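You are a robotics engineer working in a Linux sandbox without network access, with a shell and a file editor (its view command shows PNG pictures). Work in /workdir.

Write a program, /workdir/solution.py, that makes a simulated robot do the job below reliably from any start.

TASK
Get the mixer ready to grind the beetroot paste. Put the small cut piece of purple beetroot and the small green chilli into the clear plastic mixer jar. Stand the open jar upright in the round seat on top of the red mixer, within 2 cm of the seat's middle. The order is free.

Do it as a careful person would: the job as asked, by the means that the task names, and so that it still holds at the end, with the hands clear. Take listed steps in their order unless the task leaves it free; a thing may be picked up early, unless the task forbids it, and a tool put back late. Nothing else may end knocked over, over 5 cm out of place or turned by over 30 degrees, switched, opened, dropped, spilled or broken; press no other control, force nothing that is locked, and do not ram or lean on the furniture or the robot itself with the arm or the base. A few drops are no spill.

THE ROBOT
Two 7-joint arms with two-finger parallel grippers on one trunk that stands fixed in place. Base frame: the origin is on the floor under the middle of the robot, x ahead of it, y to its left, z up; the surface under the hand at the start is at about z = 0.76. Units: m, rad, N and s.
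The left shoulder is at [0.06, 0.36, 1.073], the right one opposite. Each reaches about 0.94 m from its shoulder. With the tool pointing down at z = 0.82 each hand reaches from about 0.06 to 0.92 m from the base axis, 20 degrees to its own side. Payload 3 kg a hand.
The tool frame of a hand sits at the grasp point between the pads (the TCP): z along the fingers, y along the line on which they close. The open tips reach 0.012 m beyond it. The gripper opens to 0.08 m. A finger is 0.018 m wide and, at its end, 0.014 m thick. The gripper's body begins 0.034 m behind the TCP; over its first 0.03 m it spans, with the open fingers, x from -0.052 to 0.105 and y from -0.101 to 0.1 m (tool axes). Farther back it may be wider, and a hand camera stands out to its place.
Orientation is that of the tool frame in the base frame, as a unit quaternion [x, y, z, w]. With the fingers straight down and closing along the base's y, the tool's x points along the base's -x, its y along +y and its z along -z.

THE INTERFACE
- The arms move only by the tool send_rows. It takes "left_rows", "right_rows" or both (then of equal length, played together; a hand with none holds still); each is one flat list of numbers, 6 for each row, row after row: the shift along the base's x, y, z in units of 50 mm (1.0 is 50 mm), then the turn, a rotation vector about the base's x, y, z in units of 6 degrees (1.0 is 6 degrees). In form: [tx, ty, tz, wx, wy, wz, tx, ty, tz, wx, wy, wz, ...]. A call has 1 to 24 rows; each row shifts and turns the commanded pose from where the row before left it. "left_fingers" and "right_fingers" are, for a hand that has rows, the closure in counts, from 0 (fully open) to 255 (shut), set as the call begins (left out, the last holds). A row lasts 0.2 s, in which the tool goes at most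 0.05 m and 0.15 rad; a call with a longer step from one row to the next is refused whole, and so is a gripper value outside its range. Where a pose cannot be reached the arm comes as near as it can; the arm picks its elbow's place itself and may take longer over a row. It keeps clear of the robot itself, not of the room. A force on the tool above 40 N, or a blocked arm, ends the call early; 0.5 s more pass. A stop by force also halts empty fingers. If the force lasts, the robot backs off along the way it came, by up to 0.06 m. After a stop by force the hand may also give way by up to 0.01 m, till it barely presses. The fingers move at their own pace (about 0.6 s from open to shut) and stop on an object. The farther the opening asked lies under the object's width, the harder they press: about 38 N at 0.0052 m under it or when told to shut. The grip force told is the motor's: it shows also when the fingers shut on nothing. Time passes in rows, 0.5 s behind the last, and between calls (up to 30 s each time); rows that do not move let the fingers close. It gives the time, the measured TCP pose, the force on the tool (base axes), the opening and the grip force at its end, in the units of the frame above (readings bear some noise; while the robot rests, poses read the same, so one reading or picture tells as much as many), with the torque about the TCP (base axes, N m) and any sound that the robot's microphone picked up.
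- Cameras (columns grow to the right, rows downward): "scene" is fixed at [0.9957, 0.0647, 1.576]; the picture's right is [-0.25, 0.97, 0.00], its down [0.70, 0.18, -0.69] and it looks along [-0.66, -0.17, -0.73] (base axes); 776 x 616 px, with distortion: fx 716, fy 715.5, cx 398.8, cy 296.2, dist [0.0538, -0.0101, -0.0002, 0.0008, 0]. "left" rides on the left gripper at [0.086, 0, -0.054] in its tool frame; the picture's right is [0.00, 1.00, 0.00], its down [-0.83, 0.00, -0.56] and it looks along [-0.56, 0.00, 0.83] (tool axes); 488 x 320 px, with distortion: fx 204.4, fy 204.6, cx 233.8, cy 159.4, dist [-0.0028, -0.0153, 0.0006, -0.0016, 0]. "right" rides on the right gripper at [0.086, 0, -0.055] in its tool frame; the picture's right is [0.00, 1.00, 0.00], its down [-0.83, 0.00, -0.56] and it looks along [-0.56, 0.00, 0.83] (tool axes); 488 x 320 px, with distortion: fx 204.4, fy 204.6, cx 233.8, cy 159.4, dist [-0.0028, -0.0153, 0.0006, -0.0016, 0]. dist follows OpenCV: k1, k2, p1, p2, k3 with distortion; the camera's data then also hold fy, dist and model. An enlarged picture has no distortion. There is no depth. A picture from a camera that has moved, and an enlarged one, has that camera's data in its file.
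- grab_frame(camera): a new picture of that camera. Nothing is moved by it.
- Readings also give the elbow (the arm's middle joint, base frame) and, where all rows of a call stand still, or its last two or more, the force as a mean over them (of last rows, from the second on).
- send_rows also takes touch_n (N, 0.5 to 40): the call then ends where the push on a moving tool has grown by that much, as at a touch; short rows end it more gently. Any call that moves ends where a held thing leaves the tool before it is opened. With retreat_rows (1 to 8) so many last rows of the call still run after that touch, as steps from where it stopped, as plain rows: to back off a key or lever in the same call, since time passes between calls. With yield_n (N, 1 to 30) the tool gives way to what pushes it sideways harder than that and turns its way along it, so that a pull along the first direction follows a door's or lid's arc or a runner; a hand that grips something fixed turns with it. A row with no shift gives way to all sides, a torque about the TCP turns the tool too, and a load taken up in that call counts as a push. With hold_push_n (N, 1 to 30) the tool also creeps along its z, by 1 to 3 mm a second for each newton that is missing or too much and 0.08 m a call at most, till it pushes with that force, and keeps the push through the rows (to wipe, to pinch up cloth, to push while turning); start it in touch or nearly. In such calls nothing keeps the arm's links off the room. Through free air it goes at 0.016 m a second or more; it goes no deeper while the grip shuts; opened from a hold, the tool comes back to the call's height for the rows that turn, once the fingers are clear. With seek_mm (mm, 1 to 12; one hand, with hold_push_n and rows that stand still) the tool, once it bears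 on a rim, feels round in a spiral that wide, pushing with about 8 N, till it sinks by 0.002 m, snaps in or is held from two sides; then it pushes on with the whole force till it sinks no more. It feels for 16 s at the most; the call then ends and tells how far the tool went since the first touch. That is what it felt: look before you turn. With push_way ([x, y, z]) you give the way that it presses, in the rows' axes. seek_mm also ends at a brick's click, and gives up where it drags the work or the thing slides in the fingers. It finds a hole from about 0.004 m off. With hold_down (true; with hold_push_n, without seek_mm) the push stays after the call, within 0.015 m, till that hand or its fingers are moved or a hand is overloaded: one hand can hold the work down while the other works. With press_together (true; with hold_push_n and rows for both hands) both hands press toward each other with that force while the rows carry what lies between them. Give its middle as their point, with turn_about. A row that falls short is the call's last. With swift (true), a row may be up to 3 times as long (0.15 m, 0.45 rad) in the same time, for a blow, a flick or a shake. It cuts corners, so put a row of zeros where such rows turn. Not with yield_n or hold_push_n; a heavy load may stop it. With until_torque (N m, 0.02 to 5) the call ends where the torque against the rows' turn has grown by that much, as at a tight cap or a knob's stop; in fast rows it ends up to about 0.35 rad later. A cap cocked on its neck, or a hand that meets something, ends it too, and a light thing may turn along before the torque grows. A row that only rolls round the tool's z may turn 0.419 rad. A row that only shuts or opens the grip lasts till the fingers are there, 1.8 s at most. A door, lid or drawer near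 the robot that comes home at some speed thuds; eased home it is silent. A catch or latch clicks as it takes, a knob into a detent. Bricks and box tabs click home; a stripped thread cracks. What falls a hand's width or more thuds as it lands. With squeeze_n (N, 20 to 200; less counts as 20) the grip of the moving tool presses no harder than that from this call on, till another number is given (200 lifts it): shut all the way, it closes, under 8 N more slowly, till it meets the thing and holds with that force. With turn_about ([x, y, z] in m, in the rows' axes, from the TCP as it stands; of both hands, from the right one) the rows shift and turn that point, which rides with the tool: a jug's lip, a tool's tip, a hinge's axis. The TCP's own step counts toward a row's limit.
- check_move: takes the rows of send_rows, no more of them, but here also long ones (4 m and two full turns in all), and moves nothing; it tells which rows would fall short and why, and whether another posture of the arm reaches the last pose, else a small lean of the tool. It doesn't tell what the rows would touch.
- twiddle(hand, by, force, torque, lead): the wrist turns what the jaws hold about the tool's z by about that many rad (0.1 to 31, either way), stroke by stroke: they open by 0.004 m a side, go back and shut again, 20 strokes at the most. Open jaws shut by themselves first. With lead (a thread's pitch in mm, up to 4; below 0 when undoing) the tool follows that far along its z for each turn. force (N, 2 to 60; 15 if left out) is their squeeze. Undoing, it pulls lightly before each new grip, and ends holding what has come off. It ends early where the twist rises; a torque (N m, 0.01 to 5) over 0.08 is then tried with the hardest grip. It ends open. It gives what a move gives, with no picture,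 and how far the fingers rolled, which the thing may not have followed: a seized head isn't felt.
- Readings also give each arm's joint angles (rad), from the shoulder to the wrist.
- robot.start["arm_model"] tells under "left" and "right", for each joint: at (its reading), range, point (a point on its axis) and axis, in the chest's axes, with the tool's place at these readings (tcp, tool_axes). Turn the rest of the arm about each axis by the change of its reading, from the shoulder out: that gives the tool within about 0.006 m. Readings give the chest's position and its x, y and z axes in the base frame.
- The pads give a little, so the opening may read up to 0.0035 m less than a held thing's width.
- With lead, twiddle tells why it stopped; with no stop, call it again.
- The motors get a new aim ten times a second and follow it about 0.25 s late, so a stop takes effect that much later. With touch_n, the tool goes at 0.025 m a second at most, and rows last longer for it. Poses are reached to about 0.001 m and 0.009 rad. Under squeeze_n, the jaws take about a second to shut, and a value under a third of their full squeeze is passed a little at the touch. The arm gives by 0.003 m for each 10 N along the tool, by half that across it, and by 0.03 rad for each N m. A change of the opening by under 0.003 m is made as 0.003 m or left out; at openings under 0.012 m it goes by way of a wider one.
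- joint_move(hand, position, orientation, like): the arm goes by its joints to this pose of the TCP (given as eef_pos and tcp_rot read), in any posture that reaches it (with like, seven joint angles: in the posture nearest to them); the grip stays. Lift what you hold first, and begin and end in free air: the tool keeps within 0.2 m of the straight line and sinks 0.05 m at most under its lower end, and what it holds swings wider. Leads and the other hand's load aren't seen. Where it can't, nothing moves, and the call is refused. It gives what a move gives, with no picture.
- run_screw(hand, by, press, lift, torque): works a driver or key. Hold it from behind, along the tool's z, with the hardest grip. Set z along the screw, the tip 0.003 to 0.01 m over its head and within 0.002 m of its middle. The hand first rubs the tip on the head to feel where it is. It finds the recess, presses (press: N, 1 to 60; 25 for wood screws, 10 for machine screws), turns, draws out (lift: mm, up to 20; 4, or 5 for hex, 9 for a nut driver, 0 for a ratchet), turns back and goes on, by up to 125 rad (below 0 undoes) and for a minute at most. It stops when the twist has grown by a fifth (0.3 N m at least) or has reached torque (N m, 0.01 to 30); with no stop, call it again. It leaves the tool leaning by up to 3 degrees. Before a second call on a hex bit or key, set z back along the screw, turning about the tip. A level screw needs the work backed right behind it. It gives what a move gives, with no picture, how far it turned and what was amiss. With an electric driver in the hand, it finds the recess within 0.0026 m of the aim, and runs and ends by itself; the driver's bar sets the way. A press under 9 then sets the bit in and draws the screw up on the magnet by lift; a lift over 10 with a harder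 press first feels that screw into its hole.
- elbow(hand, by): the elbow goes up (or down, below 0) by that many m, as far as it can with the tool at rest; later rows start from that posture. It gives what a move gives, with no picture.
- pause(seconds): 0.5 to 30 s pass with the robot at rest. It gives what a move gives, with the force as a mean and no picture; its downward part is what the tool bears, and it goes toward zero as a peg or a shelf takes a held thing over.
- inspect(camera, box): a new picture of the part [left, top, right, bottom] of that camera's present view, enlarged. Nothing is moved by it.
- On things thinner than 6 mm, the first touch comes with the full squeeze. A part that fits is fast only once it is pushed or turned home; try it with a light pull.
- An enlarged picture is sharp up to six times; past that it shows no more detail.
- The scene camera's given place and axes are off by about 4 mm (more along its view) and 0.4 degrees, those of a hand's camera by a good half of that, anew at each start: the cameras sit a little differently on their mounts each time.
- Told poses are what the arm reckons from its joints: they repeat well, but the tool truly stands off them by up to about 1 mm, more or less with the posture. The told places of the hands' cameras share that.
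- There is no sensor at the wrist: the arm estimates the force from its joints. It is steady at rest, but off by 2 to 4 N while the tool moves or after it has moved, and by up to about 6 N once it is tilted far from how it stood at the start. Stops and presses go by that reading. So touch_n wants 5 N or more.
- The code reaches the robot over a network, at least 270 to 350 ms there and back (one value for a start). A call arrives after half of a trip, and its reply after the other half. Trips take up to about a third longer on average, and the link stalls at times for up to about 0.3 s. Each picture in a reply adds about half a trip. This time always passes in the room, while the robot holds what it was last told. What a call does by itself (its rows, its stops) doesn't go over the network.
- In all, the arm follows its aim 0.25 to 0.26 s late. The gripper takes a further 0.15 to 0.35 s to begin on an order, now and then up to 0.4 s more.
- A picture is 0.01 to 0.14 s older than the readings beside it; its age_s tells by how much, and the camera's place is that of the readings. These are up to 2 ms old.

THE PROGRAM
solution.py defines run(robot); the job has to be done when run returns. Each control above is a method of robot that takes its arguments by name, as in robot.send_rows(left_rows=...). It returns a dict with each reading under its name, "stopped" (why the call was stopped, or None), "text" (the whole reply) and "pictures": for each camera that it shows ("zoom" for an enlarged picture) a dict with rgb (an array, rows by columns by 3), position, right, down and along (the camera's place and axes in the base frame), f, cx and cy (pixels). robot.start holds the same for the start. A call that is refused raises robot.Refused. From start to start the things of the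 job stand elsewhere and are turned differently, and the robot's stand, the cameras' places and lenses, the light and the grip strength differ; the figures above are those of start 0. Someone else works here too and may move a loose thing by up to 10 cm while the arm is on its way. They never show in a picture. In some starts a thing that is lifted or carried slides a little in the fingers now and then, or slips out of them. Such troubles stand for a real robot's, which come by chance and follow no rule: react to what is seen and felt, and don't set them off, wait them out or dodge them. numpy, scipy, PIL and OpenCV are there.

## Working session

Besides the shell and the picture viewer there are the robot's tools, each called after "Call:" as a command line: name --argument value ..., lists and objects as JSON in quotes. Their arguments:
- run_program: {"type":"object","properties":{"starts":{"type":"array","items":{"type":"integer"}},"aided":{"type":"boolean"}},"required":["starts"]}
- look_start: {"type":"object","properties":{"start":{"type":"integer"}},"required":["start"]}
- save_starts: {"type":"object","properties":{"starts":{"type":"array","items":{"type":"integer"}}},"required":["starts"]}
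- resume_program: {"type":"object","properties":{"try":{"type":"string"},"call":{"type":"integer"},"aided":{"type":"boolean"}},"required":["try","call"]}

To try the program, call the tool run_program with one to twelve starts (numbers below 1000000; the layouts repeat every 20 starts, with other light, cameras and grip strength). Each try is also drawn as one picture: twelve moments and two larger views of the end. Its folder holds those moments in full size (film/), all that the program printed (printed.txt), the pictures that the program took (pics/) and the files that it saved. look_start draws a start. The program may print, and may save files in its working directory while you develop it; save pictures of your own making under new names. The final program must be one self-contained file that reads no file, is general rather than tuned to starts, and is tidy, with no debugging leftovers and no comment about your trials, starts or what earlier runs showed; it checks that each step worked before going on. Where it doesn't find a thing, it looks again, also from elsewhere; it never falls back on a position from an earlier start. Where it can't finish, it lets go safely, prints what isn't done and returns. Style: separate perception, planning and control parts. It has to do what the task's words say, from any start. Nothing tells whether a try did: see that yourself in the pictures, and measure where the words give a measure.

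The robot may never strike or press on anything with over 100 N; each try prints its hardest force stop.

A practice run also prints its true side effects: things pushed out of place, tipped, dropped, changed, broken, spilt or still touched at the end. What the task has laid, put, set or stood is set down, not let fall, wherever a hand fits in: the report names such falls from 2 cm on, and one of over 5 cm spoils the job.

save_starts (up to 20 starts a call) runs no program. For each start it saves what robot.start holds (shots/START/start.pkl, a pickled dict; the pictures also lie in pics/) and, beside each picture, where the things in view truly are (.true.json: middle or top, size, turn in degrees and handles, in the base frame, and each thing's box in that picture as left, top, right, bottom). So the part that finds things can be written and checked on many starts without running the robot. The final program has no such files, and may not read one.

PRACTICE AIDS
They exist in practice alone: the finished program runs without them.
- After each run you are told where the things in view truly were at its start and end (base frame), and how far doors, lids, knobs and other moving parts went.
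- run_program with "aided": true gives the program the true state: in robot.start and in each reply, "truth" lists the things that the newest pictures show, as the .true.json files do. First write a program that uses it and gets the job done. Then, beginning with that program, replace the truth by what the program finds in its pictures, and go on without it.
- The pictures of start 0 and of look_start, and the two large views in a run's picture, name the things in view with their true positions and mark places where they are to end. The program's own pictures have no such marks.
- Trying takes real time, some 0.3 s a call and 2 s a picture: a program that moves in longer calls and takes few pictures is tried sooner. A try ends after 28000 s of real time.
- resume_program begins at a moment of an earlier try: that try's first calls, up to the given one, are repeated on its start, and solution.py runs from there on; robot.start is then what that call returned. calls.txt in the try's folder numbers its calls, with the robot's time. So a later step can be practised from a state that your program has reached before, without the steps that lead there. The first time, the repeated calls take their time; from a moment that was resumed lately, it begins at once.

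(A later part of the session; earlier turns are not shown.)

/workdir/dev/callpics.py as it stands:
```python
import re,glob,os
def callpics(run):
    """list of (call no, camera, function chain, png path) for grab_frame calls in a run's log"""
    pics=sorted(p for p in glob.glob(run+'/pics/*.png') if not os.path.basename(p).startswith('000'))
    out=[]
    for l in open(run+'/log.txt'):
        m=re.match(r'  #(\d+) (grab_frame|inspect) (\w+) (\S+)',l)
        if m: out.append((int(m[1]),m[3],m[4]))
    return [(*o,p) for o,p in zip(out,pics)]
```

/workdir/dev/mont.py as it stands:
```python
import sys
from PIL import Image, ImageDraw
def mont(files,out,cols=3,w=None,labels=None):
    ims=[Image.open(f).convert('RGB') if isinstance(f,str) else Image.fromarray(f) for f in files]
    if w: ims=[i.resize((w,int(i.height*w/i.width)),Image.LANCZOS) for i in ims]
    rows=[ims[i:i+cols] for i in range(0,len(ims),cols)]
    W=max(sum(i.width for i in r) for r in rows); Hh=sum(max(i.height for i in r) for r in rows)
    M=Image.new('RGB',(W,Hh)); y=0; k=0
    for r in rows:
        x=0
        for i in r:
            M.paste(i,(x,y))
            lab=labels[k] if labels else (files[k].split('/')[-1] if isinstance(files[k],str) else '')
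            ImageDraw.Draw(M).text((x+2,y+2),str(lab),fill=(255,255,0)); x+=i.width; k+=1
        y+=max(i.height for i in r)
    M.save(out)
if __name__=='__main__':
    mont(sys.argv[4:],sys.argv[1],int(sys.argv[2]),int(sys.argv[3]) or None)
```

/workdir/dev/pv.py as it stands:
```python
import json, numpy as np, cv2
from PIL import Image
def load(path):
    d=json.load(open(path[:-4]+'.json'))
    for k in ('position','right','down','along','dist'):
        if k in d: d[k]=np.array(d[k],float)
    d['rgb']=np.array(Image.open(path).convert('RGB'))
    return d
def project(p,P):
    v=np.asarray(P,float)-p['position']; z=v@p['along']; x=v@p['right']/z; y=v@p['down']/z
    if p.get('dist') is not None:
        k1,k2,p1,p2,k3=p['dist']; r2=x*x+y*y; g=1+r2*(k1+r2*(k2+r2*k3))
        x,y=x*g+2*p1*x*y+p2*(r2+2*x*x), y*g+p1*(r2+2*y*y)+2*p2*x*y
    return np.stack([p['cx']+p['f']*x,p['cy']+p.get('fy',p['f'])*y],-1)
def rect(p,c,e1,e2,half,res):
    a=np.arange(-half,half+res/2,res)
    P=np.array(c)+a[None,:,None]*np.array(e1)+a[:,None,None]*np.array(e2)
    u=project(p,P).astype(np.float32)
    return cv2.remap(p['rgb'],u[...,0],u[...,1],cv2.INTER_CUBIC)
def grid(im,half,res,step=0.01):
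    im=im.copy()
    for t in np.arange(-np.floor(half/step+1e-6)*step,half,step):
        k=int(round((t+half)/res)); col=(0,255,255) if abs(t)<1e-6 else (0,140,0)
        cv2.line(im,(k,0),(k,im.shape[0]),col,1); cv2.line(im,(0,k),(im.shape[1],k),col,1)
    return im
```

Call:
run_program --starts '[32,33,34,35,36,37,38,39,40,41,42,43]'

```text
start 32: the program ran to its end; ended at 203 s after 117 calls; force stops 0; side effects: none; picture: runs/017_start32/film.png
truly, at the start (base frame, m): beetroot piece middle [0.58, 0.15, 0.772], turned 90.0 degrees; mixer jar middle [0.405, -0.084, 0.802], turned 169.0 degrees; green chilli middle [0.582, 0.11, 0.768], turned 93.0 degrees; mixer seat top [0.703, -0.287, 0.91], turned 64.0 degrees; steel spoon middle [0.784, 0.328, 0.953], turned 92.0 degrees; banana leaf middle [0.709, 0.403, 0.95], its own corners [[0.771, 0.301, 0.954], [0.752, 0.514, 0.955], [0.648, 0.505, 0.959], [0.666, 0.292, 0.958]], 100% lying open; white plate middle [0.735, 0.403, 0.944], turned 90.0 degrees; mixer drive coupling middle [0.703, -0.287, 0.907], turned to 0.0 degrees (shut 0.0, open 360.0); mixer safety pin middle [0.724, -0.297, 0.909], slid to -0.0 (shut 0.0, open 0.004); ribbed muddler middle [0.857, -0.005, 0.842], turned 90.0 degrees; small steel plate middle [0.58, 0.12, 0.769], turned 90.0 degrees; mixer knob middle [0.651, -0.262, 0.839], turned to 0.0 degrees (shut 0.0, open 60.0); big burner knob middle [0.56, 0.403, 0.843], turned to 0.0 degrees (shut 0.0, open 160.0); canister lid middle [0.61, -0.15, 0.832], turned 90.0 degrees; mixer plug middle [0.355, -0.29, 0.794], turned 90.0 degrees; idli dish middle [0.595, -0.025, 0.778], turned 90.0 degrees
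truly, at the end (base frame, m): beetroot piece middle [0.703, -0.303, 0.931], turned -6.0 degrees; mixer jar middle [0.704, -0.287, 0.953], turned 169.0 degrees; green chilli middle [0.702, -0.314, 0.928], turned 3.0 degrees; mixer seat top [0.703, -0.287, 0.91], turned 64.0 degrees; big burner knob middle [0.56, 0.403, 0.843], turned to 0.0 degrees (shut 0.0, open 160.0); batter tub middle [0.4, 0.45, 0.813], turned 90.0 degrees; banana leaf middle [0.709, 0.403, 0.95], its own corners [[0.771, 0.301, 0.954], [0.752, 0.514, 0.955], [0.648, 0.505, 0.959], [0.666, 0.292, 0.958]], 100% lying open; mixer plug middle [0.355, -0.29, 0.794], turned 90.0 degrees; white plate middle [0.735, 0.403, 0.944], turned 90.0 degrees; mixer rotor middle [0.704, -0.287, 0.927], turned to -0.0 degrees (shut 0.0, open 360.0); mixer jar lid middle [0.4, 0.25, 0.781], turned 90.0 degrees; mixer knob middle [0.651, -0.262, 0.839], turned to 0.0 degrees (shut 0.0, open 60.0); steel spoon middle [0.784, 0.328, 0.953], turned 92.0 degrees; mixer cord middle [0.515, -0.23, 0.769]; mini mixer middle [0.703, -0.287, 0.845], turned 64.0 degrees; beetroot idli middle [0.764, 0.574, 0.91]
truly, parts that move: mixer drive coupling turns from 0 (shut) to 360 (open) degrees: 0 at the start, 0 to 0 on the way, -0 at the end; mixer safety pin slides from 0 (shut) to 4 (open) mm: -0 at the start, -0 to 2.4 on the way, 2.4 at the end; mixer knob turns from 0 (shut) to 60 (open) degrees: 0 at the start, 0 to 0 on the way, 0 at the end; big burner knob turns from 0 (shut) to 160 (open) degrees: 0 at the start, 0 to 0 on the way, 0 at the end; mixer rotor turns from 0 (shut) to 360 (open) degrees: 0 at the start, 0 to 0 on the way, -0 at the end
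Done: the jar stands in the mixer's seat with the beetroot and the chilli in it

start 33: the program ran to its end; ended at 214 s after 118 calls; force stops 0; side effects: none; picture: runs/017_start33/film.png
truly, at the start (base frame, m): beetroot piece middle [0.58, 0.15, 0.772], turned 90.0 degrees; mixer jar middle [0.336, 0.022, 0.802], turned -106.0 degrees; green chilli middle [0.582, 0.11, 0.768], turned 93.0 degrees; mixer seat top [0.753, -0.317, 0.912], turned -73.0 degrees; mixer safety pin middle [0.731, -0.324, 0.91], slid to -0.0 (shut 0.0, open 0.004); mixer drive coupling middle [0.753, -0.317, 0.908], turned to 0.0 degrees (shut 0.0, open 360.0); mini mixer middle [0.752, -0.314, 0.847], turned -73.0 degrees; canister lid middle [0.61, -0.15, 0.832], turned 90.0 degrees; mixer knob middle [0.807, -0.297, 0.841], turned to 0.0 degrees (shut 0.0, open 60.0); mixer cord middle [0.604, -0.276, 0.773]; steel canister middle [0.61, -0.15, 0.797], turned 90.0 degrees; banana leaf middle [0.709, 0.403, 0.95], its own corners [[0.77, 0.301, 0.954], [0.752, 0.514, 0.955], [0.648, 0.505, 0.959], [0.666, 0.292, 0.958]], 100% lying open; big burner knob middle [0.56, 0.403, 0.843], turned to 0.0 degrees (shut 0.0, open 160.0); white plate middle [0.735, 0.403, 0.944], turned 90.0 degrees; steel spoon middle [0.784, 0.329, 0.953], turned 92.0 degrees; mixer jar lid middle [0.4, 0.25, 0.781], turned 90.0 degrees
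truly, at the end (base frame, m): beetroot piece middle [0.747, -0.319, 0.939], turned -6.0 degrees; mixer jar middle [0.756, -0.322, 0.956], turned -106.0 degrees; green chilli middle [0.738, -0.322, 0.946], turned -2.0 degrees; mixer seat top [0.754, -0.321, 0.913], turned -72.0 degrees; big burner knob middle [0.56, 0.403, 0.843], turned to 0.0 degrees (shut 0.0, open 160.0); batter tub middle [0.4, 0.45, 0.813], turned 90.0 degrees; banana leaf middle [0.709, 0.403, 0.95], its own corners [[0.77, 0.301, 0.954], [0.752, 0.514, 0.955], [0.648, 0.505, 0.959], [0.666, 0.292, 0.958]], 100% lying open; mixer plug middle [0.355, -0.29, 0.794], turned 90.0 degrees; white plate middle [0.735, 0.403, 0.944], turned 90.0 degrees; mixer jar lid middle [0.4, 0.25, 0.781], turned 90.0 degrees; mixer rotor middle [0.755, -0.32, 0.929], turned to 0.2 degrees (shut 0.0, open 360.0); steel spoon middle [0.784, 0.329, 0.953], turned 92.0 degrees; mixer cord middle [0.604, -0.274, 0.774]; canister lid middle [0.61, -0.15, 0.832], turned 90.0 degrees
truly, parts that move: mixer safety pin slides from 0 (shut) to 4 (open) mm: -0 at the start, -0 to 2.4 on the way, 2.4 at the end; mixer drive coupling turns from 0 (shut) to 360 (open) degrees: 0 at the start, 0 to 0 on the way, 0 at the end; mixer knob turns from 0 (shut) to 60 (open) degrees: 0 at the start, 0 to 0 on the way, 0 at the end; big burner knob turns from 0 (shut) to 160 (open) degrees: 0 at the start, 0 to 0 on the way, 0 at the end; mixer rotor turns from 0 (shut) to 360 (open) degrees: 0 at the start, 0 to 0.2 on the way, 0.2 at the end
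Done: the jar stands in the mixer's seat with the beetroot and the chilli in it

start 34: the program ran to its end; ended at 253 s after 140 calls; force stops 0; side effects: none; picture: runs/017_start34/film.png
truly, at the start (base frame, m): beetroot piece middle [0.68, 0.15, 0.772], turned 90.0 degrees; mixer jar middle [0.488, -0.024, 0.802], turned -163.0 degrees; green chilli middle [0.682, 0.111, 0.768], turned 93.0 degrees; mixer seat top [0.769, -0.296, 0.91], turned 155.0 degrees; banana leaf middle [0.809, 0.403, 0.95], its own corners [[0.87, 0.302, 0.954], [0.852, 0.514, 0.955], [0.748, 0.505, 0.959], [0.766, 0.292, 0.958]], 100% lying open; white plate middle [0.835, 0.403, 0.944], turned 90.0 degrees; steel spoon middle [0.884, 0.329, 0.953], turned 92.0 degrees; big burner knob middle [0.66, 0.403, 0.843], turned to 0.0 degrees (shut 0.0, open 160.0); mixer plug middle [0.455, -0.29, 0.794], turned 90.0 degrees; mixer drive coupling middle [0.769, -0.296, 0.907], turned to 0.0 degrees (shut 0.0, open 360.0); mixer safety pin middle [0.779, -0.275, 0.909], slid to -0.0 (shut 0.0, open 0.004); canister lid middle [0.71, -0.15, 0.832], turned 90.0 degrees; mixer jar lid middle [0.5, 0.25, 0.781], turned 90.0 degrees
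truly, at the end (base frame, m): beetroot piece middle [0.496, -0.045, 0.78], turned 10.0 degrees; mixer jar middle [0.488, -0.024, 0.802], turned -163.0 degrees; green chilli middle [0.492, -0.032, 0.776], turned 15.0 degrees; mixer seat top [0.769, -0.296, 0.91], turned 155.0 degrees; batter tub middle [0.5, 0.45, 0.813], turned 90.0 degrees; mixer plug middle [0.455, -0.29, 0.794], turned 90.0 degrees; big burner knob middle [0.66, 0.403, 0.843], turned to 0.0 degrees (shut 0.0, open 160.0); mixer jar lid middle [0.5, 0.25, 0.781], turned 90.0 degrees; banana leaf middle [0.809, 0.403, 0.95], its own corners [[0.87, 0.302, 0.954], [0.852, 0.514, 0.955], [0.748, 0.505, 0.959], [0.766, 0.292, 0.958]], 100% lying open; mixer drive coupling middle [0.769, -0.296, 0.907], turned to 0.0 degrees (shut 0.0, open 360.0); mixer cord middle [0.631, -0.312, 0.769]; mixer knob middle [0.745, -0.348, 0.839], turned to 0.0 degrees (shut 0.0, open 60.0)
truly, parts that move: big burner knob turns from 0 (shut) to 160 (open) degrees: 0 at the start, 0 to 0 on the way, 0 at the end; mixer drive coupling turns from 0 (shut) to 360 (open) degrees: 0 at the start, 0 to 0 on the way, 0 at the end; mixer safety pin slides from 0 (shut) to 4 (open) mm: -0 at the start, -0 to -0 on the way, -0 at the end; mixer knob turns from 0 (shut) to 60 (open) degrees: 0 at the start, 0 to 0 on the way, 0 at the end; mixer rotor turns from 0 (shut) to 360 (open) degrees: 0 at the start, 0 to 0 on the way, 0 at the end
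mixer jar: the mixer was not found
mixer jar: the mixer was not found
Not done: the mixer jar is not in the seat

start 35: the program ran to its end; ended at 210 s after 118 calls; force stops 0; side effects: none; picture: runs/017_start35/film.png
truly, at the start (base frame, m): beetroot piece middle [0.58, 0.1, 0.772], turned 90.0 degrees; mixer jar middle [0.336, -0.044, 0.802], turned -79.0 degrees; green chilli middle [0.582, 0.06, 0.768], turned 93.0 degrees; mixer seat top [0.703, -0.334, 0.91], turned 53.0 degrees; banana leaf middle [0.709, 0.353, 0.95], its own corners [[0.77, 0.251, 0.954], [0.752, 0.464, 0.955], [0.648, 0.455, 0.959], [0.666, 0.242, 0.958]], 100% lying open; white plate middle [0.735, 0.353, 0.944], turned 90.0 degrees; steel spoon middle [0.784, 0.279, 0.953], turned 92.0 degrees; big burner knob middle [0.56, 0.353, 0.843], turned to 0.0 degrees (shut 0.0, open 160.0); mixer drive coupling middle [0.703, -0.334, 0.907], turned to 0.0 degrees (shut 0.0, open 360.0); mixer safety pin middle [0.722, -0.347, 0.909], slid to -0.0 (shut 0.0, open 0.004); mixer knob middle [0.657, -0.299, 0.839], turned to 0.0 degrees (shut 0.0, open 60.0); canister lid middle [0.61, -0.2, 0.832], turned 90.0 degrees; mini mixer middle [0.703, -0.334, 0.845], turned 53.0 degrees; beetroot idli middle [0.764, 0.524, 0.91]; beetroot idli middle [0.824, 0.482, 0.91]; small steel plate middle [0.58, 0.07, 0.769], turned 90.0 degrees
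truly, at the end (base frame, m): beetroot piece middle [0.714, -0.33, 0.935], turned 5.0 degrees; mixer jar middle [0.704, -0.334, 0.953], turned -80.0 degrees; green chilli middle [0.721, -0.345, 0.929], turned 8.0 degrees; mixer seat top [0.703, -0.334, 0.91], turned 53.0 degrees; big burner knob middle [0.56, 0.353, 0.843], turned to 0.0 degrees (shut 0.0, open 160.0); batter tub middle [0.4, 0.4, 0.813], turned 90.0 degrees; banana leaf middle [0.709, 0.353, 0.95], its own corners [[0.77, 0.251, 0.954], [0.752, 0.464, 0.955], [0.648, 0.455, 0.959], [0.666, 0.242, 0.958]], 100% lying open; mixer plug middle [0.355, -0.34, 0.794], turned 90.0 degrees; mixer rotor middle [0.704, -0.334, 0.927], turned to -0.2 degrees (shut 0.0, open 360.0); white plate middle [0.735, 0.353, 0.944], turned 90.0 degrees; mixer knob middle [0.657, -0.299, 0.839], turned to 0.0 degrees (shut 0.0, open 60.0); mixer cord middle [0.518, -0.274, 0.769]; mixer jar lid middle [0.4, 0.2, 0.781], turned 90.0 degrees; canister lid middle [0.61, -0.2, 0.832], turned 90.0 degrees; mini mixer middle [0.703, -0.334, 0.845], turned 53.0 degrees; steel spoon middle [0.784, 0.279, 0.953], turned 92.0 degrees
truly, parts that move: big burner knob turns from 0 (shut) to 160 (open) degrees: 0 at the start, 0 to 0 on the way, 0 at the end; mixer drive coupling turns from 0 (shut) to 360 (open) degrees: 0 at the start, 0 to 0 on the way, 0 at the end; mixer safety pin slides from 0 (shut) to 4 (open) mm: -0 at the start, -0 to 2.4 on the way, 2.4 at the end; mixer knob turns from 0 (shut) to 60 (open) degrees: 0 at the start, 0 to 0 on the way, 0 at the end; mixer rotor turns from 0 (shut) to 360 (open) degrees: 0 at the start, -0.2 to 0 on the way, -0.2 at the end
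Done: the jar stands in the mixer's seat with the beetroot and the chilli in it

start 36: the program ran to its end; ended at 213 s after 117 calls; force stops 0; side effects: none; picture: runs/017_start36/film.png
truly, at the start (base frame, m): beetroot piece middle [0.63, 0.2, 0.772], turned 90.0 degrees; mixer jar middle [0.449, 0.121, 0.802], turned -57.0 degrees; green chilli middle [0.632, 0.161, 0.768], turned 93.0 degrees; mixer seat top [0.559, -0.228, 0.91], turned -122.0 degrees; mixer drive coupling middle [0.559, -0.228, 0.907], turned to 0.0 degrees (shut 0.0, open 360.0); mixer safety pin middle [0.54, -0.216, 0.909], slid to -0.0 (shut 0.0, open 0.004); mixer knob middle [0.608, -0.259, 0.839], turned to 0.0 degrees (shut 0.0, open 60.0); canister lid middle [0.66, -0.1, 0.832], turned 90.0 degrees; mini mixer middle [0.559, -0.228, 0.845], turned -122.0 degrees; steel canister middle [0.66, -0.1, 0.797], turned 90.0 degrees; big burner knob middle [0.61, 0.453, 0.843], turned to 0.0 degrees (shut 0.0, open 160.0); mixer cord middle [0.551, -0.337, 0.792]; banana leaf middle [0.759, 0.453, 0.95], its own corners [[0.82, 0.351, 0.954], [0.802, 0.564, 0.955], [0.698, 0.555, 0.959], [0.716, 0.342, 0.958]], 100% lying open; mixer jar lid middle [0.45, 0.3, 0.781], turned 90.0 degrees; batter tub middle [0.45, 0.5, 0.813], turned 90.0 degrees; white plate middle [0.785, 0.453, 0.944], turned 90.0 degrees
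truly, at the end (base frame, m): beetroot piece middle [0.571, -0.225, 0.936], turned -6.0 degrees; mixer jar middle [0.562, -0.229, 0.953], turned -57.0 degrees; green chilli middle [0.58, -0.208, 0.928], turned -36.0 degrees; mixer seat top [0.559, -0.228, 0.91], turned -122.0 degrees; mixer rotor middle [0.562, -0.229, 0.927], turned to -0.1 degrees (shut 0.0, open 360.0); batter tub middle [0.45, 0.5, 0.813], turned 90.0 degrees; big burner knob middle [0.61, 0.453, 0.843], turned to 0.0 degrees (shut 0.0, open 160.0); mixer jar lid middle [0.45, 0.3, 0.781], turned 90.0 degrees; mixer cord middle [0.551, -0.337, 0.792]; mixer plug middle [0.405, -0.24, 0.794], turned 90.0 degrees; mini mixer middle [0.559, -0.228, 0.845], turned -122.0 degrees; mixer knob middle [0.608, -0.259, 0.839], turned to 0.0 degrees (shut 0.0, open 60.0); banana leaf middle [0.759, 0.453, 0.95], its own corners [[0.82, 0.351, 0.954], [0.802, 0.564, 0.955], [0.698, 0.555, 0.959], [0.716, 0.342, 0.958]], 100% lying open; white plate middle [0.785, 0.453, 0.944], turned 90.0 degrees
truly, parts that move: mixer drive coupling turns from 0 (shut) to 360 (open) degrees: 0 at the start, 0 to 0 on the way, 0 at the end; mixer safety pin slides from 0 (shut) to 4 (open) mm: -0 at the start, -0 to 2.4 on the way, 2.4 at the end; mixer knob turns from 0 (shut) to 60 (open) degrees: 0 at the start, 0 to 0 on the way, 0 at the end; big burner knob turns from 0 (shut) to 160 (open) degrees: 0 at the start, 0 to 0 on the way, 0 at the end; mixer rotor turns from 0 (shut) to 360 (open) degrees: 0 at the start, -0.1 to 0 on the way, -0.1 at the end
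Done: the jar stands in the mixer's seat with the beetroot and the chilli in it

start 37: the program ran to its end; ended at 205 s after 115 calls; force stops 0; side effects: none; picture: runs/017_start37/film.png
truly, at the start (base frame, m): beetroot piece middle [0.68, 0.1, 0.772], turned 90.0 degrees; mixer jar middle [0.565, -0.101, 0.802], turned 10.0 degrees; green chilli middle [0.682, 0.06, 0.768], turned 93.0 degrees; mixer seat top [0.821, -0.331, 0.91], turned 92.0 degrees; banana leaf middle [0.809, 0.353, 0.95], its own corners [[0.871, 0.251, 0.954], [0.852, 0.464, 0.955], [0.748, 0.455, 0.959], [0.766, 0.242, 0.958]], 100% lying open; big burner knob middle [0.66, 0.353, 0.843], turned to 0.0 degrees (shut 0.0, open 160.0); mixer plug middle [0.455, -0.34, 0.794], turned 90.0 degrees; white plate middle [0.835, 0.353, 0.944], turned 90.0 degrees; mixer drive coupling middle [0.821, -0.331, 0.907], turned to 0.0 degrees (shut 0.0, open 360.0); canister lid middle [0.71, -0.2, 0.832], turned 90.0 degrees; steel spoon middle [0.884, 0.278, 0.953], turned 92.0 degrees; mixer jar lid middle [0.5, 0.2, 0.781], turned 90.0 degrees; mixer knob middle [0.763, -0.333, 0.839], turned to 0.0 degrees (shut 0.0, open 60.0); mixer safety pin middle [0.844, -0.33, 0.909], slid to -0.0 (shut 0.0, open 0.004); mixer cord middle [0.623, -0.297, 0.769]; batter tub middle [0.5, 0.4, 0.813], turned 90.0 degrees
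truly, at the end (base frame, m): beetroot piece middle [0.821, -0.33, 0.938], turned 1.0 degrees; mixer jar middle [0.822, -0.33, 0.953], turned 10.0 degrees; green chilli middle [0.821, -0.33, 0.948], turned -1.0 degrees; mixer seat top [0.821, -0.331, 0.91], turned 92.0 degrees; batter tub middle [0.5, 0.4, 0.813], turned 90.0 degrees; mixer plug middle [0.455, -0.34, 0.794], turned 90.0 degrees; big burner knob middle [0.66, 0.353, 0.843], turned to 0.0 degrees (shut 0.0, open 160.0); mixer jar lid middle [0.5, 0.2, 0.781], turned 90.0 degrees; banana leaf middle [0.809, 0.353, 0.95], its own corners [[0.871, 0.251, 0.954], [0.852, 0.464, 0.955], [0.748, 0.455, 0.959], [0.766, 0.242, 0.958]], 100% lying open; mixer cord middle [0.623, -0.297, 0.769]
truly, parts that move: big burner knob turns from 0 (shut) to 160 (open) degrees: 0 at the start, 0 to 0 on the way, 0 at the end; mixer drive coupling turns from 0 (shut) to 360 (open) degrees: 0 at the start, 0 to 0 on the way, 0 at the end; mixer knob turns from 0 (shut) to 60 (open) degrees: 0 at the start, 0 to 0 on the way, 0 at the end; mixer safety pin slides from 0 (shut) to 4 (open) mm: -0 at the start, -0 to 2.4 on the way, 2.4 at the end; mixer rotor turns from 0 (shut) to 360 (open) degrees: 0 at the start, 0 to 0 on the way, 0 at the end
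Done: the jar stands in the mixer's seat with the beetroot and the chilli in it

start 38: the program ran to its end; ended at 234 s after 130 calls; force stops 0; side effects: none; picture: runs/017_start38/film.png
truly, at the start (base frame, m): beetroot piece middle [0.68, 0.2, 0.772], turned 90.0 degrees; mixer jar middle [0.475, 0.026, 0.802], turned 57.0 degrees; green chilli middle [0.682, 0.16, 0.768], turned 93.0 degrees; mixer seat top [0.573, -0.257, 0.91], turned -35.0 degrees; mixer safety pin middle [0.56, -0.276, 0.909], slid to -0.0 (shut 0.0, open 0.004); mixer drive coupling middle [0.573, -0.257, 0.907], turned to 0.0 degrees (shut 0.0, open 360.0); mini mixer middle [0.573, -0.257, 0.845], turned -35.0 degrees; mixer knob middle [0.606, -0.21, 0.839], turned to 0.0 degrees (shut 0.0, open 60.0); mixer plug middle [0.455, -0.24, 0.794], turned 90.0 degrees; mixer jar lid middle [0.5, 0.3, 0.781], turned 90.0 degrees; big burner knob middle [0.66, 0.453, 0.843], turned to 0.0 degrees (shut 0.0, open 160.0); mixer cord middle [0.604, -0.148, 0.774]; canister lid middle [0.71, -0.1, 0.832], turned 90.0 degrees; batter tub middle [0.5, 0.5, 0.813], turned 90.0 degrees; banana leaf middle [0.809, 0.453, 0.95], its own corners [[0.871, 0.351, 0.954], [0.852, 0.564, 0.955], [0.748, 0.555, 0.959], [0.766, 0.342, 0.958]], 100% lying open; white plate middle [0.835, 0.453, 0.944], turned 90.0 degrees
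truly, at the end (base frame, m): beetroot piece middle [0.574, -0.255, 0.938], turned -4.0 degrees; mixer jar middle [0.573, -0.256, 0.953], turned 57.0 degrees; green chilli middle [0.575, -0.282, 0.927], turned 4.0 degrees; mixer seat top [0.573, -0.257, 0.91], turned -35.0 degrees; mixer rotor middle [0.573, -0.256, 0.927], turned to -0.1 degrees (shut 0.0, open 360.0); batter tub middle [0.5, 0.5, 0.813], turned 90.0 degrees; mini mixer middle [0.573, -0.257, 0.845], turned -35.0 degrees; big burner knob middle [0.66, 0.453, 0.843], turned to 0.0 degrees (shut 0.0, open 160.0); mixer plug middle [0.455, -0.24, 0.794], turned 90.0 degrees; mixer jar lid middle [0.5, 0.3, 0.781], turned 90.0 degrees; mixer knob middle [0.606, -0.21, 0.839], turned to 0.0 degrees (shut 0.0, open 60.0); banana leaf middle [0.809, 0.453, 0.95], its own corners [[0.871, 0.351, 0.954], [0.852, 0.564, 0.955], [0.748, 0.555, 0.959], [0.766, 0.342, 0.958]], 100% lying open
truly, parts that move: mixer safety pin slides from 0 (shut) to 4 (open) mm: -0 at the start, -0 to 2.4 on the way, 2.4 at the end; mixer drive coupling turns from 0 (shut) to 360 (open) degrees: 0 at the start, 0 to 0 on the way, 0 at the end; mixer knob turns from 0 (shut) to 60 (open) degrees: 0 at the start, 0 to 0 on the way, 0 at the end; big burner knob turns from 0 (shut) to 160 (open) degrees: 0 at the start, 0 to 0 on the way, 0 at the end; mixer rotor turns from 0 (shut) to 360 (open) degrees: 0 at the start, -0.1 to 0 on the way, -0.1 at the end
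green chilli: it has moved; looking again
Done: the jar stands in the mixer's seat with the beetroot and the chilli in it

start 39: the program ran to its end; ended at 223 s after 118 calls; force stops 0; side effects: none; picture: runs/017_start39/film.png
truly, at the start (base frame, m): beetroot piece middle [0.63, 0.15, 0.772], turned 90.0 degrees; mixer jar middle [0.418, -0.042, 0.802], turned -32.0 degrees; green chilli middle [0.632, 0.111, 0.768], turned 93.0 degrees; mixer seat top [0.813, -0.276, 0.91], turned 100.0 degrees; canister lid middle [0.66, -0.15, 0.832], turned 90.0 degrees; mixer drive coupling middle [0.813, -0.276, 0.907], turned to 0.0 degrees (shut 0.0, open 360.0); banana leaf middle [0.759, 0.403, 0.95], its own corners [[0.82, 0.301, 0.954], [0.802, 0.514, 0.955], [0.698, 0.505, 0.959], [0.716, 0.292, 0.958]], 100% lying open; mixer safety pin middle [0.836, -0.272, 0.909], slid to -0.0 (shut 0.0, open 0.004); big burner knob middle [0.61, 0.403, 0.843], turned to 0.0 degrees (shut 0.0, open 160.0); mixer jar lid middle [0.45, 0.25, 0.781], turned 90.0 degrees; white plate middle [0.785, 0.403, 0.944], turned 90.0 degrees; mixer knob middle [0.756, -0.285, 0.839], turned to 0.0 degrees (shut 0.0, open 60.0); steel spoon middle [0.834, 0.329, 0.953], turned 92.0 degrees; steel canister middle [0.66, -0.15, 0.797], turned 90.0 degrees; small steel plate middle [0.63, 0.12, 0.769], turned 90.0 degrees; mixer cord middle [0.595, -0.259, 0.769]
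truly, at the end (base frame, m): beetroot piece middle [0.811, -0.284, 0.936], turned -4.0 degrees; mixer jar middle [0.815, -0.275, 0.953], turned -32.0 degrees; green chilli middle [0.818, -0.302, 0.927], turned 9.0 degrees; mixer seat top [0.813, -0.276, 0.91], turned 100.0 degrees; batter tub middle [0.45, 0.45, 0.813], turned 90.0 degrees; big burner knob middle [0.61, 0.403, 0.843], turned to 0.0 degrees (shut 0.0, open 160.0); mixer plug middle [0.405, -0.29, 0.794], turned 90.0 degrees; banana leaf middle [0.759, 0.403, 0.95], its own corners [[0.82, 0.301, 0.954], [0.802, 0.514, 0.955], [0.698, 0.505, 0.959], [0.716, 0.292, 0.958]], 100% lying open; mixer jar lid middle [0.45, 0.25, 0.781], turned 90.0 degrees; white plate middle [0.785, 0.403, 0.944], turned 90.0 degrees; mixer cord middle [0.595, -0.259, 0.769]
truly, parts that move: mixer drive coupling turns from 0 (shut) to 360 (open) degrees: 0 at the start, 0 to 0 on the way, 0 at the end; mixer safety pin slides from 0 (shut) to 4 (open) mm: -0 at the start, -0 to 2.4 on the way, 2.4 at the end; big burner knob turns from 0 (shut) to 160 (open) degrees: 0 at the start, 0 to 0 on the way, 0 at the end; mixer knob turns from 0 (shut) to 60 (open) degrees: 0 at the start, 0 to 0 on the way, 0 at the end; mixer rotor turns from 0 (shut) to 360 (open) degrees: 0 at the start, 0 to 0.1 on the way, 0.1 at the end
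Done: the jar stands in the mixer's seat with the beetroot and the chilli in it

start 40: the program ran to its end; ended at 215 s after 117 calls; force stops 0; side effects: none; picture: runs/017_start40/film.png
truly, at the start (base frame, m): beetroot piece middle [0.58, 0.2, 0.772], turned 90.0 degrees; mixer jar middle [0.383, 0.015, 0.802], turned 34.0 degrees; green chilli middle [0.582, 0.16, 0.768], turned 93.0 degrees; mixer seat top [0.626, -0.253, 0.91], turned 177.0 degrees; mixer safety pin middle [0.627, -0.23, 0.909], slid to -0.0 (shut 0.0, open 0.004); mixer drive coupling middle [0.626, -0.253, 0.907], turned to 0.0 degrees (shut 0.0, open 360.0); canister lid middle [0.61, -0.1, 0.832], turned 90.0 degrees; banana leaf middle [0.709, 0.453, 0.95], its own corners [[0.77, 0.351, 0.954], [0.752, 0.564, 0.955], [0.648, 0.555, 0.959], [0.666, 0.342, 0.958]], 100% lying open; mini mixer middle [0.626, -0.253, 0.845], turned 177.0 degrees; white plate middle [0.735, 0.453, 0.944], turned 90.0 degrees; steel spoon middle [0.784, 0.379, 0.953], turned 92.0 degrees; steel canister middle [0.61, -0.1, 0.797], turned 90.0 degrees; mixer knob middle [0.623, -0.31, 0.839], turned to 0.0 degrees (shut 0.0, open 60.0); mixer plug middle [0.355, -0.24, 0.794], turned 90.0 degrees; big burner knob middle [0.56, 0.453, 0.843], turned to 0.0 degrees (shut 0.0, open 160.0); mixer cord middle [0.518, -0.279, 0.771]
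truly, at the end (base frame, m): beetroot piece middle [0.625, -0.254, 0.938], turned -1.0 degrees; mixer jar middle [0.628, -0.253, 0.953], turned 34.0 degrees; green chilli middle [0.627, -0.281, 0.927], turned -3.0 degrees; mixer seat top [0.626, -0.253, 0.91], turned 177.0 degrees; big burner knob middle [0.56, 0.453, 0.843], turned to 0.0 degrees (shut 0.0, open 160.0); mixer rotor middle [0.628, -0.253, 0.927], turned to 0.0 degrees (shut 0.0, open 360.0); batter tub middle [0.4, 0.5, 0.813], turned 90.0 degrees; white plate middle [0.735, 0.453, 0.944], turned 90.0 degrees; mixer jar lid middle [0.4, 0.3, 0.781], turned 90.0 degrees; mixer knob middle [0.623, -0.31, 0.839], turned to 0.0 degrees (shut 0.0, open 60.0); mixer plug middle [0.355, -0.24, 0.794], turned 90.0 degrees; mini mixer middle [0.626, -0.253, 0.845], turned 177.0 degrees; mixer cord middle [0.518, -0.279, 0.771]; steel spoon middle [0.784, 0.379, 0.953], turned 92.0 degrees
truly, parts that move: mixer safety pin slides from 0 (shut) to 4 (open) mm: -0 at the start, -0 to 2.4 on the way, 2.4 at the end; mixer drive coupling turns from 0 (shut) to 360 (open) degrees: 0 at the start, 0 to 0 on the way, 0 at the end; mixer knob turns from 0 (shut) to 60 (open) degrees: 0 at the start, 0 to 0 on the way, 0 at the end; big burner knob turns from 0 (shut) to 160 (open) degrees: 0 at the start, 0 to 0 on the way, 0 at the end; mixer rotor turns from 0 (shut) to 360 (open) degrees: 0 at the start, 0 to 0 on the way, 0 at the end
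Done: the jar stands in the mixer's seat with the beetroot and the chilli in it

start 41: the program ran to its end; ended at 204 s after 117 calls; force stops 0; side effects: none; picture: runs/017_start41/film.png
truly, at the start (base frame, m): beetroot piece middle [0.63, 0.15, 0.772], turned 90.0 degrees; mixer jar middle [0.453, -0.079, 0.802], turned 68.0 degrees; green chilli middle [0.632, 0.11, 0.768], turned 93.0 degrees; mixer seat top [0.647, -0.288, 0.91], turned -16.0 degrees; mixer safety pin middle [0.641, -0.31, 0.909], slid to -0.0 (shut 0.0, open 0.004); mixer drive coupling middle [0.647, -0.288, 0.907], turned to 0.0 degrees (shut 0.0, open 360.0); banana leaf middle [0.759, 0.403, 0.95], its own corners [[0.821, 0.301, 0.954], [0.802, 0.514, 0.955], [0.698, 0.505, 0.959], [0.716, 0.292, 0.958]], 100% lying open; steel spoon middle [0.834, 0.328, 0.953], turned 92.0 degrees; white plate middle [0.785, 0.403, 0.944], turned 90.0 degrees; mini mixer middle [0.647, -0.288, 0.845], turned -16.0 degrees; big burner knob middle [0.61, 0.403, 0.843], turned to 0.0 degrees (shut 0.0, open 160.0); mixer knob middle [0.663, -0.232, 0.839], turned to 0.0 degrees (shut 0.0, open 60.0); small steel plate middle [0.63, 0.12, 0.769], turned 90.0 degrees; mixer jar lid middle [0.45, 0.25, 0.781], turned 90.0 degrees; mixer plug middle [0.405, -0.29, 0.794], turned 90.0 degrees; canister lid middle [0.66, -0.15, 0.832], turned 90.0 degrees
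truly, at the end (base frame, m): beetroot piece middle [0.649, -0.289, 0.938], turned 0.0 degrees; mixer jar middle [0.649, -0.288, 0.953], turned 68.0 degrees; green chilli middle [0.656, -0.313, 0.927], turned 13.0 degrees; mixer seat top [0.647, -0.288, 0.91], turned -16.0 degrees; mixer rotor middle [0.649, -0.288, 0.927], turned to -0.0 degrees (shut 0.0, open 360.0); batter tub middle [0.45, 0.45, 0.813], turned 90.0 degrees; big burner knob middle [0.61, 0.403, 0.843], turned to 0.0 degrees (shut 0.0, open 160.0); mixer plug middle [0.405, -0.29, 0.794], turned 90.0 degrees; banana leaf middle [0.759, 0.403, 0.95], its own corners [[0.821, 0.301, 0.954], [0.802, 0.514, 0.955], [0.698, 0.505, 0.959], [0.716, 0.292, 0.958]], 100% lying open; mixer jar lid middle [0.45, 0.25, 0.781], turned 90.0 degrees; mini mixer middle [0.647, -0.288, 0.845], turned -16.0 degrees; white plate middle [0.785, 0.403, 0.944], turned 90.0 degrees; mixer knob middle [0.663, -0.232, 0.839], turned to 0.0 degrees (shut 0.0, open 60.0); mixer cord middle [0.557, -0.21, 0.769]
truly, parts that move: mixer safety pin slides from 0 (shut) to 4 (open) mm: -0 at the start, -0 to 2.4 on the way, 2.4 at the end; mixer drive coupling turns from 0 (shut) to 360 (open) degrees: 0 at the start, 0 to 0 on the way, 0 at the end; big burner knob turns from 0 (shut) to 160 (open) degrees: 0 at the start, 0 to 0 on the way, 0 at the end; mixer knob turns from 0 (shut) to 60 (open) degrees: 0 at the start, 0 to 0 on the way, 0 at the end; mixer rotor turns from 0 (shut) to 360 (open) degrees: 0 at the start, 0 to 0 on the way, -0 at the end
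Done: the jar stands in the mixer's seat with the beetroot and the chilli in it

start 42: the program ran to its end; ended at 209 s after 121 calls; force stops 0; side effects: none; picture: runs/017_start42/film.png
truly, at the start (base frame, m): beetroot piece middle [0.68, 0.1, 0.772], turned 90.0 degrees; mixer jar middle [0.463, -0.049, 0.802], turned 177.0 degrees; green chilli middle [0.682, 0.06, 0.768], turned 93.0 degrees; mixer seat top [0.614, -0.321, 0.91], turned -84.0 degrees; mixer safety pin middle [0.591, -0.323, 0.909], slid to -0.0 (shut 0.0, open 0.004); banana leaf middle [0.809, 0.353, 0.95], its own corners [[0.871, 0.251, 0.954], [0.852, 0.464, 0.955], [0.748, 0.455, 0.959], [0.766, 0.242, 0.958]], 100% lying open; big burner knob middle [0.66, 0.353, 0.843], turned to 0.0 degrees (shut 0.0, open 160.0); mixer drive coupling middle [0.614, -0.321, 0.907], turned to 0.0 degrees (shut 0.0, open 360.0); white plate middle [0.835, 0.353, 0.944], turned 90.0 degrees; steel spoon middle [0.884, 0.278, 0.953], turned 92.0 degrees; mixer jar lid middle [0.5, 0.2, 0.781], turned 90.0 degrees; batter tub middle [0.5, 0.4, 0.813], turned 90.0 degrees; mini mixer middle [0.614, -0.321, 0.845], turned -84.0 degrees; mixer knob middle [0.671, -0.315, 0.839], turned to 0.0 degrees (shut 0.0, open 60.0); small steel plate middle [0.68, 0.07, 0.769], turned 90.0 degrees; canister lid middle [0.71, -0.2, 0.832], turned 90.0 degrees
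truly, at the end (base frame, m): beetroot piece middle [0.616, -0.338, 0.931], turned -2.0 degrees; mixer jar middle [0.615, -0.321, 0.953], turned 176.0 degrees; green chilli middle [0.618, -0.349, 0.928], turned 7.0 degrees; mixer seat top [0.614, -0.321, 0.91], turned -84.0 degrees; mixer rotor middle [0.615, -0.321, 0.927], turned to -0.0 degrees (shut 0.0, open 360.0); batter tub middle [0.5, 0.4, 0.813], turned 90.0 degrees; mixer plug middle [0.455, -0.34, 0.794], turned 90.0 degrees; mini mixer middle [0.614, -0.321, 0.845], turned -84.0 degrees; big burner knob middle [0.66, 0.353, 0.843], turned to 0.0 degrees (shut 0.0, open 160.0); mixer knob middle [0.671, -0.315, 0.839], turned to 0.0 degrees (shut 0.0, open 60.0); mixer jar lid middle [0.5, 0.2, 0.781], turned 90.0 degrees; banana leaf middle [0.809, 0.353, 0.95], its own corners [[0.871, 0.251, 0.954], [0.852, 0.464, 0.955], [0.748, 0.455, 0.959], [0.766, 0.242, 0.958]], 100% lying open; mixer cord middle [0.609, -0.264, 0.771]
truly, parts that move: mixer safety pin slides from 0 (shut) to 4 (open) mm: -0 at the start, -0 to 2.4 on the way, 2.4 at the end; big burner knob turns from 0 (shut) to 160 (open) degrees: 0 at the start, 0 to 0 on the way, 0 at the end; mixer drive coupling turns from 0 (shut) to 360 (open) degrees: 0 at the start, 0 to 0 on the way, -0 at the end; mixer knob turns from 0 (shut) to 60 (open) degrees: 0 at the start, 0 to 0 on the way, 0 at the end; mixer rotor turns from 0 (shut) to 360 (open) degrees: 0 at the start, 0 to 0 on the way, -0 at the end
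Done: the jar stands in the mixer's seat with the beetroot and the chilli in it

start 43: the program ran to its end; ended at 204 s after 117 calls; force stops 0; side effects: none; picture: runs/017_start43/film.png
truly, at the start (base frame, m): beetroot piece middle [0.68, 0.15, 0.772], turned 90.0 degrees; mixer jar middle [0.47, -0.083, 0.802], turned 176.0 degrees; green chilli middle [0.682, 0.11, 0.768], turned 93.0 degrees; mixer seat top [0.644, -0.314, 0.91], turned -176.0 degrees; mixer safety pin middle [0.643, -0.291, 0.909], slid to -0.0 (shut 0.0, open 0.004); mixer drive coupling middle [0.644, -0.314, 0.907], turned to 0.0 degrees (shut 0.0, open 360.0); banana leaf middle [0.809, 0.403, 0.95], its own corners [[0.871, 0.301, 0.954], [0.852, 0.514, 0.955], [0.748, 0.505, 0.959], [0.766, 0.292, 0.958]], 100% lying open; steel spoon middle [0.884, 0.328, 0.953], turned 92.0 degrees; mini mixer middle [0.644, -0.314, 0.845], turned -176.0 degrees; white plate middle [0.835, 0.403, 0.944], turned 90.0 degrees; small steel plate middle [0.68, 0.12, 0.769], turned 90.0 degrees; mixer knob middle [0.648, -0.372, 0.839], turned to 0.0 degrees (shut 0.0, open 60.0); big burner knob middle [0.66, 0.403, 0.843], turned to 0.0 degrees (shut 0.0, open 160.0); mixer jar lid middle [0.5, 0.25, 0.781], turned 90.0 degrees; mixer plug middle [0.455, -0.29, 0.794], turned 90.0 degrees; canister lid middle [0.71, -0.15, 0.832], turned 90.0 degrees
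truly, at the end (base frame, m): beetroot piece middle [0.646, -0.315, 0.938], turned 1.0 degrees; mixer jar middle [0.647, -0.315, 0.953], turned 177.0 degrees; green chilli middle [0.649, -0.337, 0.927], turned 1.0 degrees; mixer seat top [0.644, -0.314, 0.91], turned -176.0 degrees; mixer rotor middle [0.647, -0.315, 0.927], turned to -0.0 degrees (shut 0.0, open 360.0); batter tub middle [0.5, 0.45, 0.813], turned 90.0 degrees; mixer plug middle [0.455, -0.29, 0.794], turned 90.0 degrees; mixer knob middle [0.648, -0.372, 0.839], turned to 0.0 degrees (shut 0.0, open 60.0); big burner knob middle [0.66, 0.403, 0.843], turned to 0.0 degrees (shut 0.0, open 160.0); mini mixer middle [0.644, -0.314, 0.845], turned -176.0 degrees; mixer cord middle [0.572, -0.318, 0.79]; mixer jar lid middle [0.5, 0.25, 0.781], turned 90.0 degrees; banana leaf middle [0.809, 0.403, 0.95], its own corners [[0.871, 0.301, 0.954], [0.852, 0.514, 0.955], [0.748, 0.505, 0.959], [0.766, 0.292, 0.958]], 100% lying open
truly, parts that move: mixer safety pin slides from 0 (shut) to 4 (open) mm: -0 at the start, -0 to 2.4 on the way, 2.4 at the end; mixer drive coupling turns from 0 (shut) to 360 (open) degrees: 0 at the start, 0 to 0 on the way, 0 at the end; mixer knob turns from 0 (shut) to 60 (open) degrees: 0 at the start, 0 to 0 on the way, 0 at the end; big burner knob turns from 0 (shut) to 160 (open) degrees: 0 at the start, 0 to 0 on the way, 0 at the end; mixer rotor turns from 0 (shut) to 360 (open) degrees: 0 at the start, 0 to 0 on the way, -0 at the end
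Done: the jar stands in the mixer's seat with the beetroot and the chilli in it
```

```bash
cd /workdir && sed -n '88,175p' runs/017_start34/log.txt | cut -c1-170; python3 - <<'EOF'
import sys; sys.path[:0]=['.','dev']
from callpics import callpics
from mont import mont
from pv import load
cp=[c for c in callpics('runs/017_start34') if c[0]>88]
for c in cp: print(c)
EOF
```

```text
  #83 t149 r [0.4884, -0.0277, 0.9285] o0.0801 F[-0.4, -0.9, 1.9] _upright_jar/_calibrate/move  
  #84 grab_frame right _upright_jar/_calibrate/look 
  #85 t154 r [0.4887, -0.028, 0.9288] o0.0801 F[0.0, -0.2, 1.6] _upright_jar/_calibrate/move  
  #86 grab_frame right _upright_jar/_calibrate/look 
  #87 t156 r [0.4868, -0.0245, 0.9289] o0.0801 F[1.0, -0.3, 1.4] _upright_rim/travel/move  
DBG offset right [-0.0001, 0.0034, 0.0029]
  #88 grab_frame right mount/_look_into_jar/look 
  #89 grab_frame right _search/_guesses/look 
  #90 grab_frame scene collar/_search/_guesses 
  #91 t160 r [0.4868, -0.0247, 1.0994] o0.0801 F[0.2, 0.7, 1.5] travel/rise/move  
  #92 t162 r [0.3606, -0.0495, 1.1] o0.0801 F[1.3, -1.0, 2.0] look_from/travel/move  
  #93 grab_frame right _guesses/look_from/look 
  #94 grab_frame scene collar/_search/_guesses 
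  #95 t167 r [0.5507, -0.0503, 1.0998] o0.0801 F[-0.4, -0.4, 0.6] look_from/travel/move  
  #96 grab_frame right _guesses/look_from/look 
  #97 grab_frame scene collar/_search/_guesses 
  #98 t174 r [0.6198, -0.1503, 1.1007] o0.0801 F[-1.3, -0.5, 1.6] look_from/travel/move  
  #99 grab_frame right _guesses/look_from/look 
  #100 grab_frame scene collar/_search/_guesses 
  #101 t180 r [0.3998, -0.25, 1.0999] o0.0801 F[-0.1, 0.8, 2.5] look_from/travel/move  
  #102 grab_frame right _guesses/look_from/look 
  #103 grab_frame scene collar/_search/_guesses 
  #104 t188 r [0.4994, 0.0004, 1.0999] o0.0801 F[-0.1, -0.2, 0.3] look_from/travel/move  
  #105 grab_frame right _guesses/look_from/look 
  #106 grab_frame scene collar/_search/_guesses 
  #107 t192 r [0.5, -0.0006, 1.1398] o0.0801 F[0.8, -0.5, 1.2] travel/rise/move  
  #108 t196 r [0.4575, -0.2229, 1.1401] o0.0801 F[-0.4, -1.2, 2.0] look_from/travel/move  
  #109 t199 r [0.4196, -0.4198, 1.1397] o0.0801 F[-0.6, -0.2, -0.6] look_from/travel/move  
  #110 grab_frame right _guesses/look_from/look 
  #111 grab_frame scene collar/_search/_guesses 
mixer jar: the mixer was not found
  #112 t204 r [0.4884, -0.0239, 1.0397] o0.0801 F[-0.1, -1.6, 1.3] look_from/travel/move  
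  #113 grab_frame right _upright_jar/look_from/look 
  #114 t207 r [0.4877, -0.0241, 0.9288] o0.0801 F[-0.5, 0.1, 0.7] _upright_jar/travel/move  
  #115 grab_frame right examine/_upright_jar/look 
  #116 t208 r [0.4886, -0.0251, 0.9289] o0.0801 F[-0.3, -0.3, 0.6] _upright_rim/travel/move  
  #117 grab_frame right mount/_look_into_jar/look 
  #118 grab_frame right _search/_guesses/look 
  #119 grab_frame scene collar/_search/_guesses 
  #120 t214 r [0.4883, -0.0254, 1.1005] o0.0801 F[0.3, 1.3, 0.7] travel/rise/move  
  #121 t216 r [0.3599, -0.0502, 1.0989] o0.0801 F[-0.1, -0.4, 1.0] look_from/travel/move  
  #122 grab_frame right _guesses/look_from/look 
  #123 grab_frame scene collar/_search/_guesses 
  #124 t220 r [0.5508, -0.0502, 1.0996] o0.0801 F[0.5, 0.3, 1.8] look_from/travel/move  
  #125 grab_frame right _guesses/look_from/look 
  #126 grab_frame scene collar/_search/_guesses 
  #127 t227 r [0.6198, -0.1499, 1.1005] o0.0801 F[-0.6, -0.7, 1.8] look_from/travel/move  
  #128 grab_frame right _guesses/look_from/look 
  #129 grab_frame scene collar/_search/_guesses 
  #130 t234 r [0.3997, -0.2499, 1.1003] o0.0801 F[0.9, -0.3, 1.7] look_from/travel/move  
  #131 grab_frame right _guesses/look_from/look 
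  #132 grab_frame scene collar/_search/_guesses 
  #133 t242 r [0.5, 0.0001, 1.1002] o0.0801 F[-0.7, -1.0, 2.4] look_from/travel/move  
  #134 grab_frame right _guesses/look_from/look 
  #135 grab_frame scene collar/_search/_guesses 
  #136 t246 r [0.4998, 0.0, 1.1406] o0.0801 F[1.0, -0.7, 1.8] travel/rise/move  
  #137 t249 r [0.4573, -0.223, 1.1405] o0.0801 F[-0.5, -0.8, 1.3] look_from/travel/move  
  #138 t252 r [0.42, -0.4203, 1.1399] o0.0801 F[-0.9, -0.3, 1.8] look_from/travel/move  
  #139 grab_frame right _guesses/look_from/look 
  #140 grab_frame scene collar/_search/_guesses 
mixer jar: the mixer was not found
Not done: the mixer jar is not in the seat
(89, 'right', '_search/_guesses/look', 'runs/017_start34/pics/110_right.png')
(90, 'scene', 'collar/_search/_guesses', 'runs/017_start34/pics/111_scene.png')
(93, 'right', '_guesses/look_from/look', 'runs/017_start34/pics/114_right.png')
(94, 'scene', 'collar/_search/_guesses', 'runs/017_start34/pics/115_scene.png')
(96, 'right', '_guesses/look_from/look', 'runs/017_start34/pics/117_right.png')
(97, 'scene', 'collar/_search/_guesses', 'runs/017_start34/pics/118_scene.png')
(99, 'right', '_guesses/look_from/look', 'runs/017_start34/pics/120_right.png')
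(100, 'scene', 'collar/_search/_guesses', 'runs/017_start34/pics/121_scene.png')
(102, 'right', '_guesses/look_from/look', 'runs/017_start34/pics/123_right.png')
(103, 'scene', 'collar/_search/_guesses', 'runs/017_start34/pics/124_scene.png')
(105, 'right', '_guesses/look_from/look', 'runs/017_start34/pics/126_right.png')
(106, 'scene', 'collar/_search/_guesses', 'runs/017_start34/pics/127_scene.png')
(110, 'right', '_guesses/look_from/look', 'runs/017_start34/pics/131_right.png')
(111, 'scene', 'collar/_search/_guesses', 'runs/017_start34/pics/132_scene.png')
(113, 'right', '_upright_jar/look_from/look', 'runs/017_start34/pics/134_right.png')
(115, 'right', 'examine/_upright_jar/look', 'runs/017_start34/pics/136_right.png')
(117, 'right', 'mount/_look_into_jar/look', 'runs/017_start34/pics/138_right.png')
(118, 'right', '_search/_guesses/look', 'runs/017_start34/pics/139_right.png')
(119, 'scene', 'collar/_search/_guesses', 'runs/017_start34/pics/140_scene.png')
(122, 'right', '_guesses/look_from/look', 'runs/017_start34/pics/143_right.png')
(123, 'scene', 'collar/_search/_guesses', 'runs/017_start34/pics/144_scene.png')
(125, 'right', '_guesses/look_from/look', 'runs/017_start34/pics/146_right.png')
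(126, 'scene', 'collar/_search/_guesses', 'runs/017_start34/pics/147_scene.png')
(128, 'right', '_guesses/look_from/look', 'runs/017_start34/pics/149_right.png')
(129, 'scene', 'collar/_search/_guesses', 'runs/017_start34/pics/150_scene.png')
(131, 'right', '_guesses/look_from/look', 'runs/017_start34/pics/152_right.png')
(132, 'scene', 'collar/_search/_guesses', 'runs/017_start34/pics/153_scene.png')
(134, 'right', '_guesses/look_from/look', 'runs/017_start34/pics/155_right.png')
(135, 'scene', 'collar/_search/_guesses', 'runs/017_start34/pics/156_scene.png')
(139, 'right', '_guesses/look_from/look', 'runs/017_start34/pics/160_right.png')
(140, 'scene', 'collar/_search/_guesses', 'runs/017_start34/pics/161_scene.png')
```

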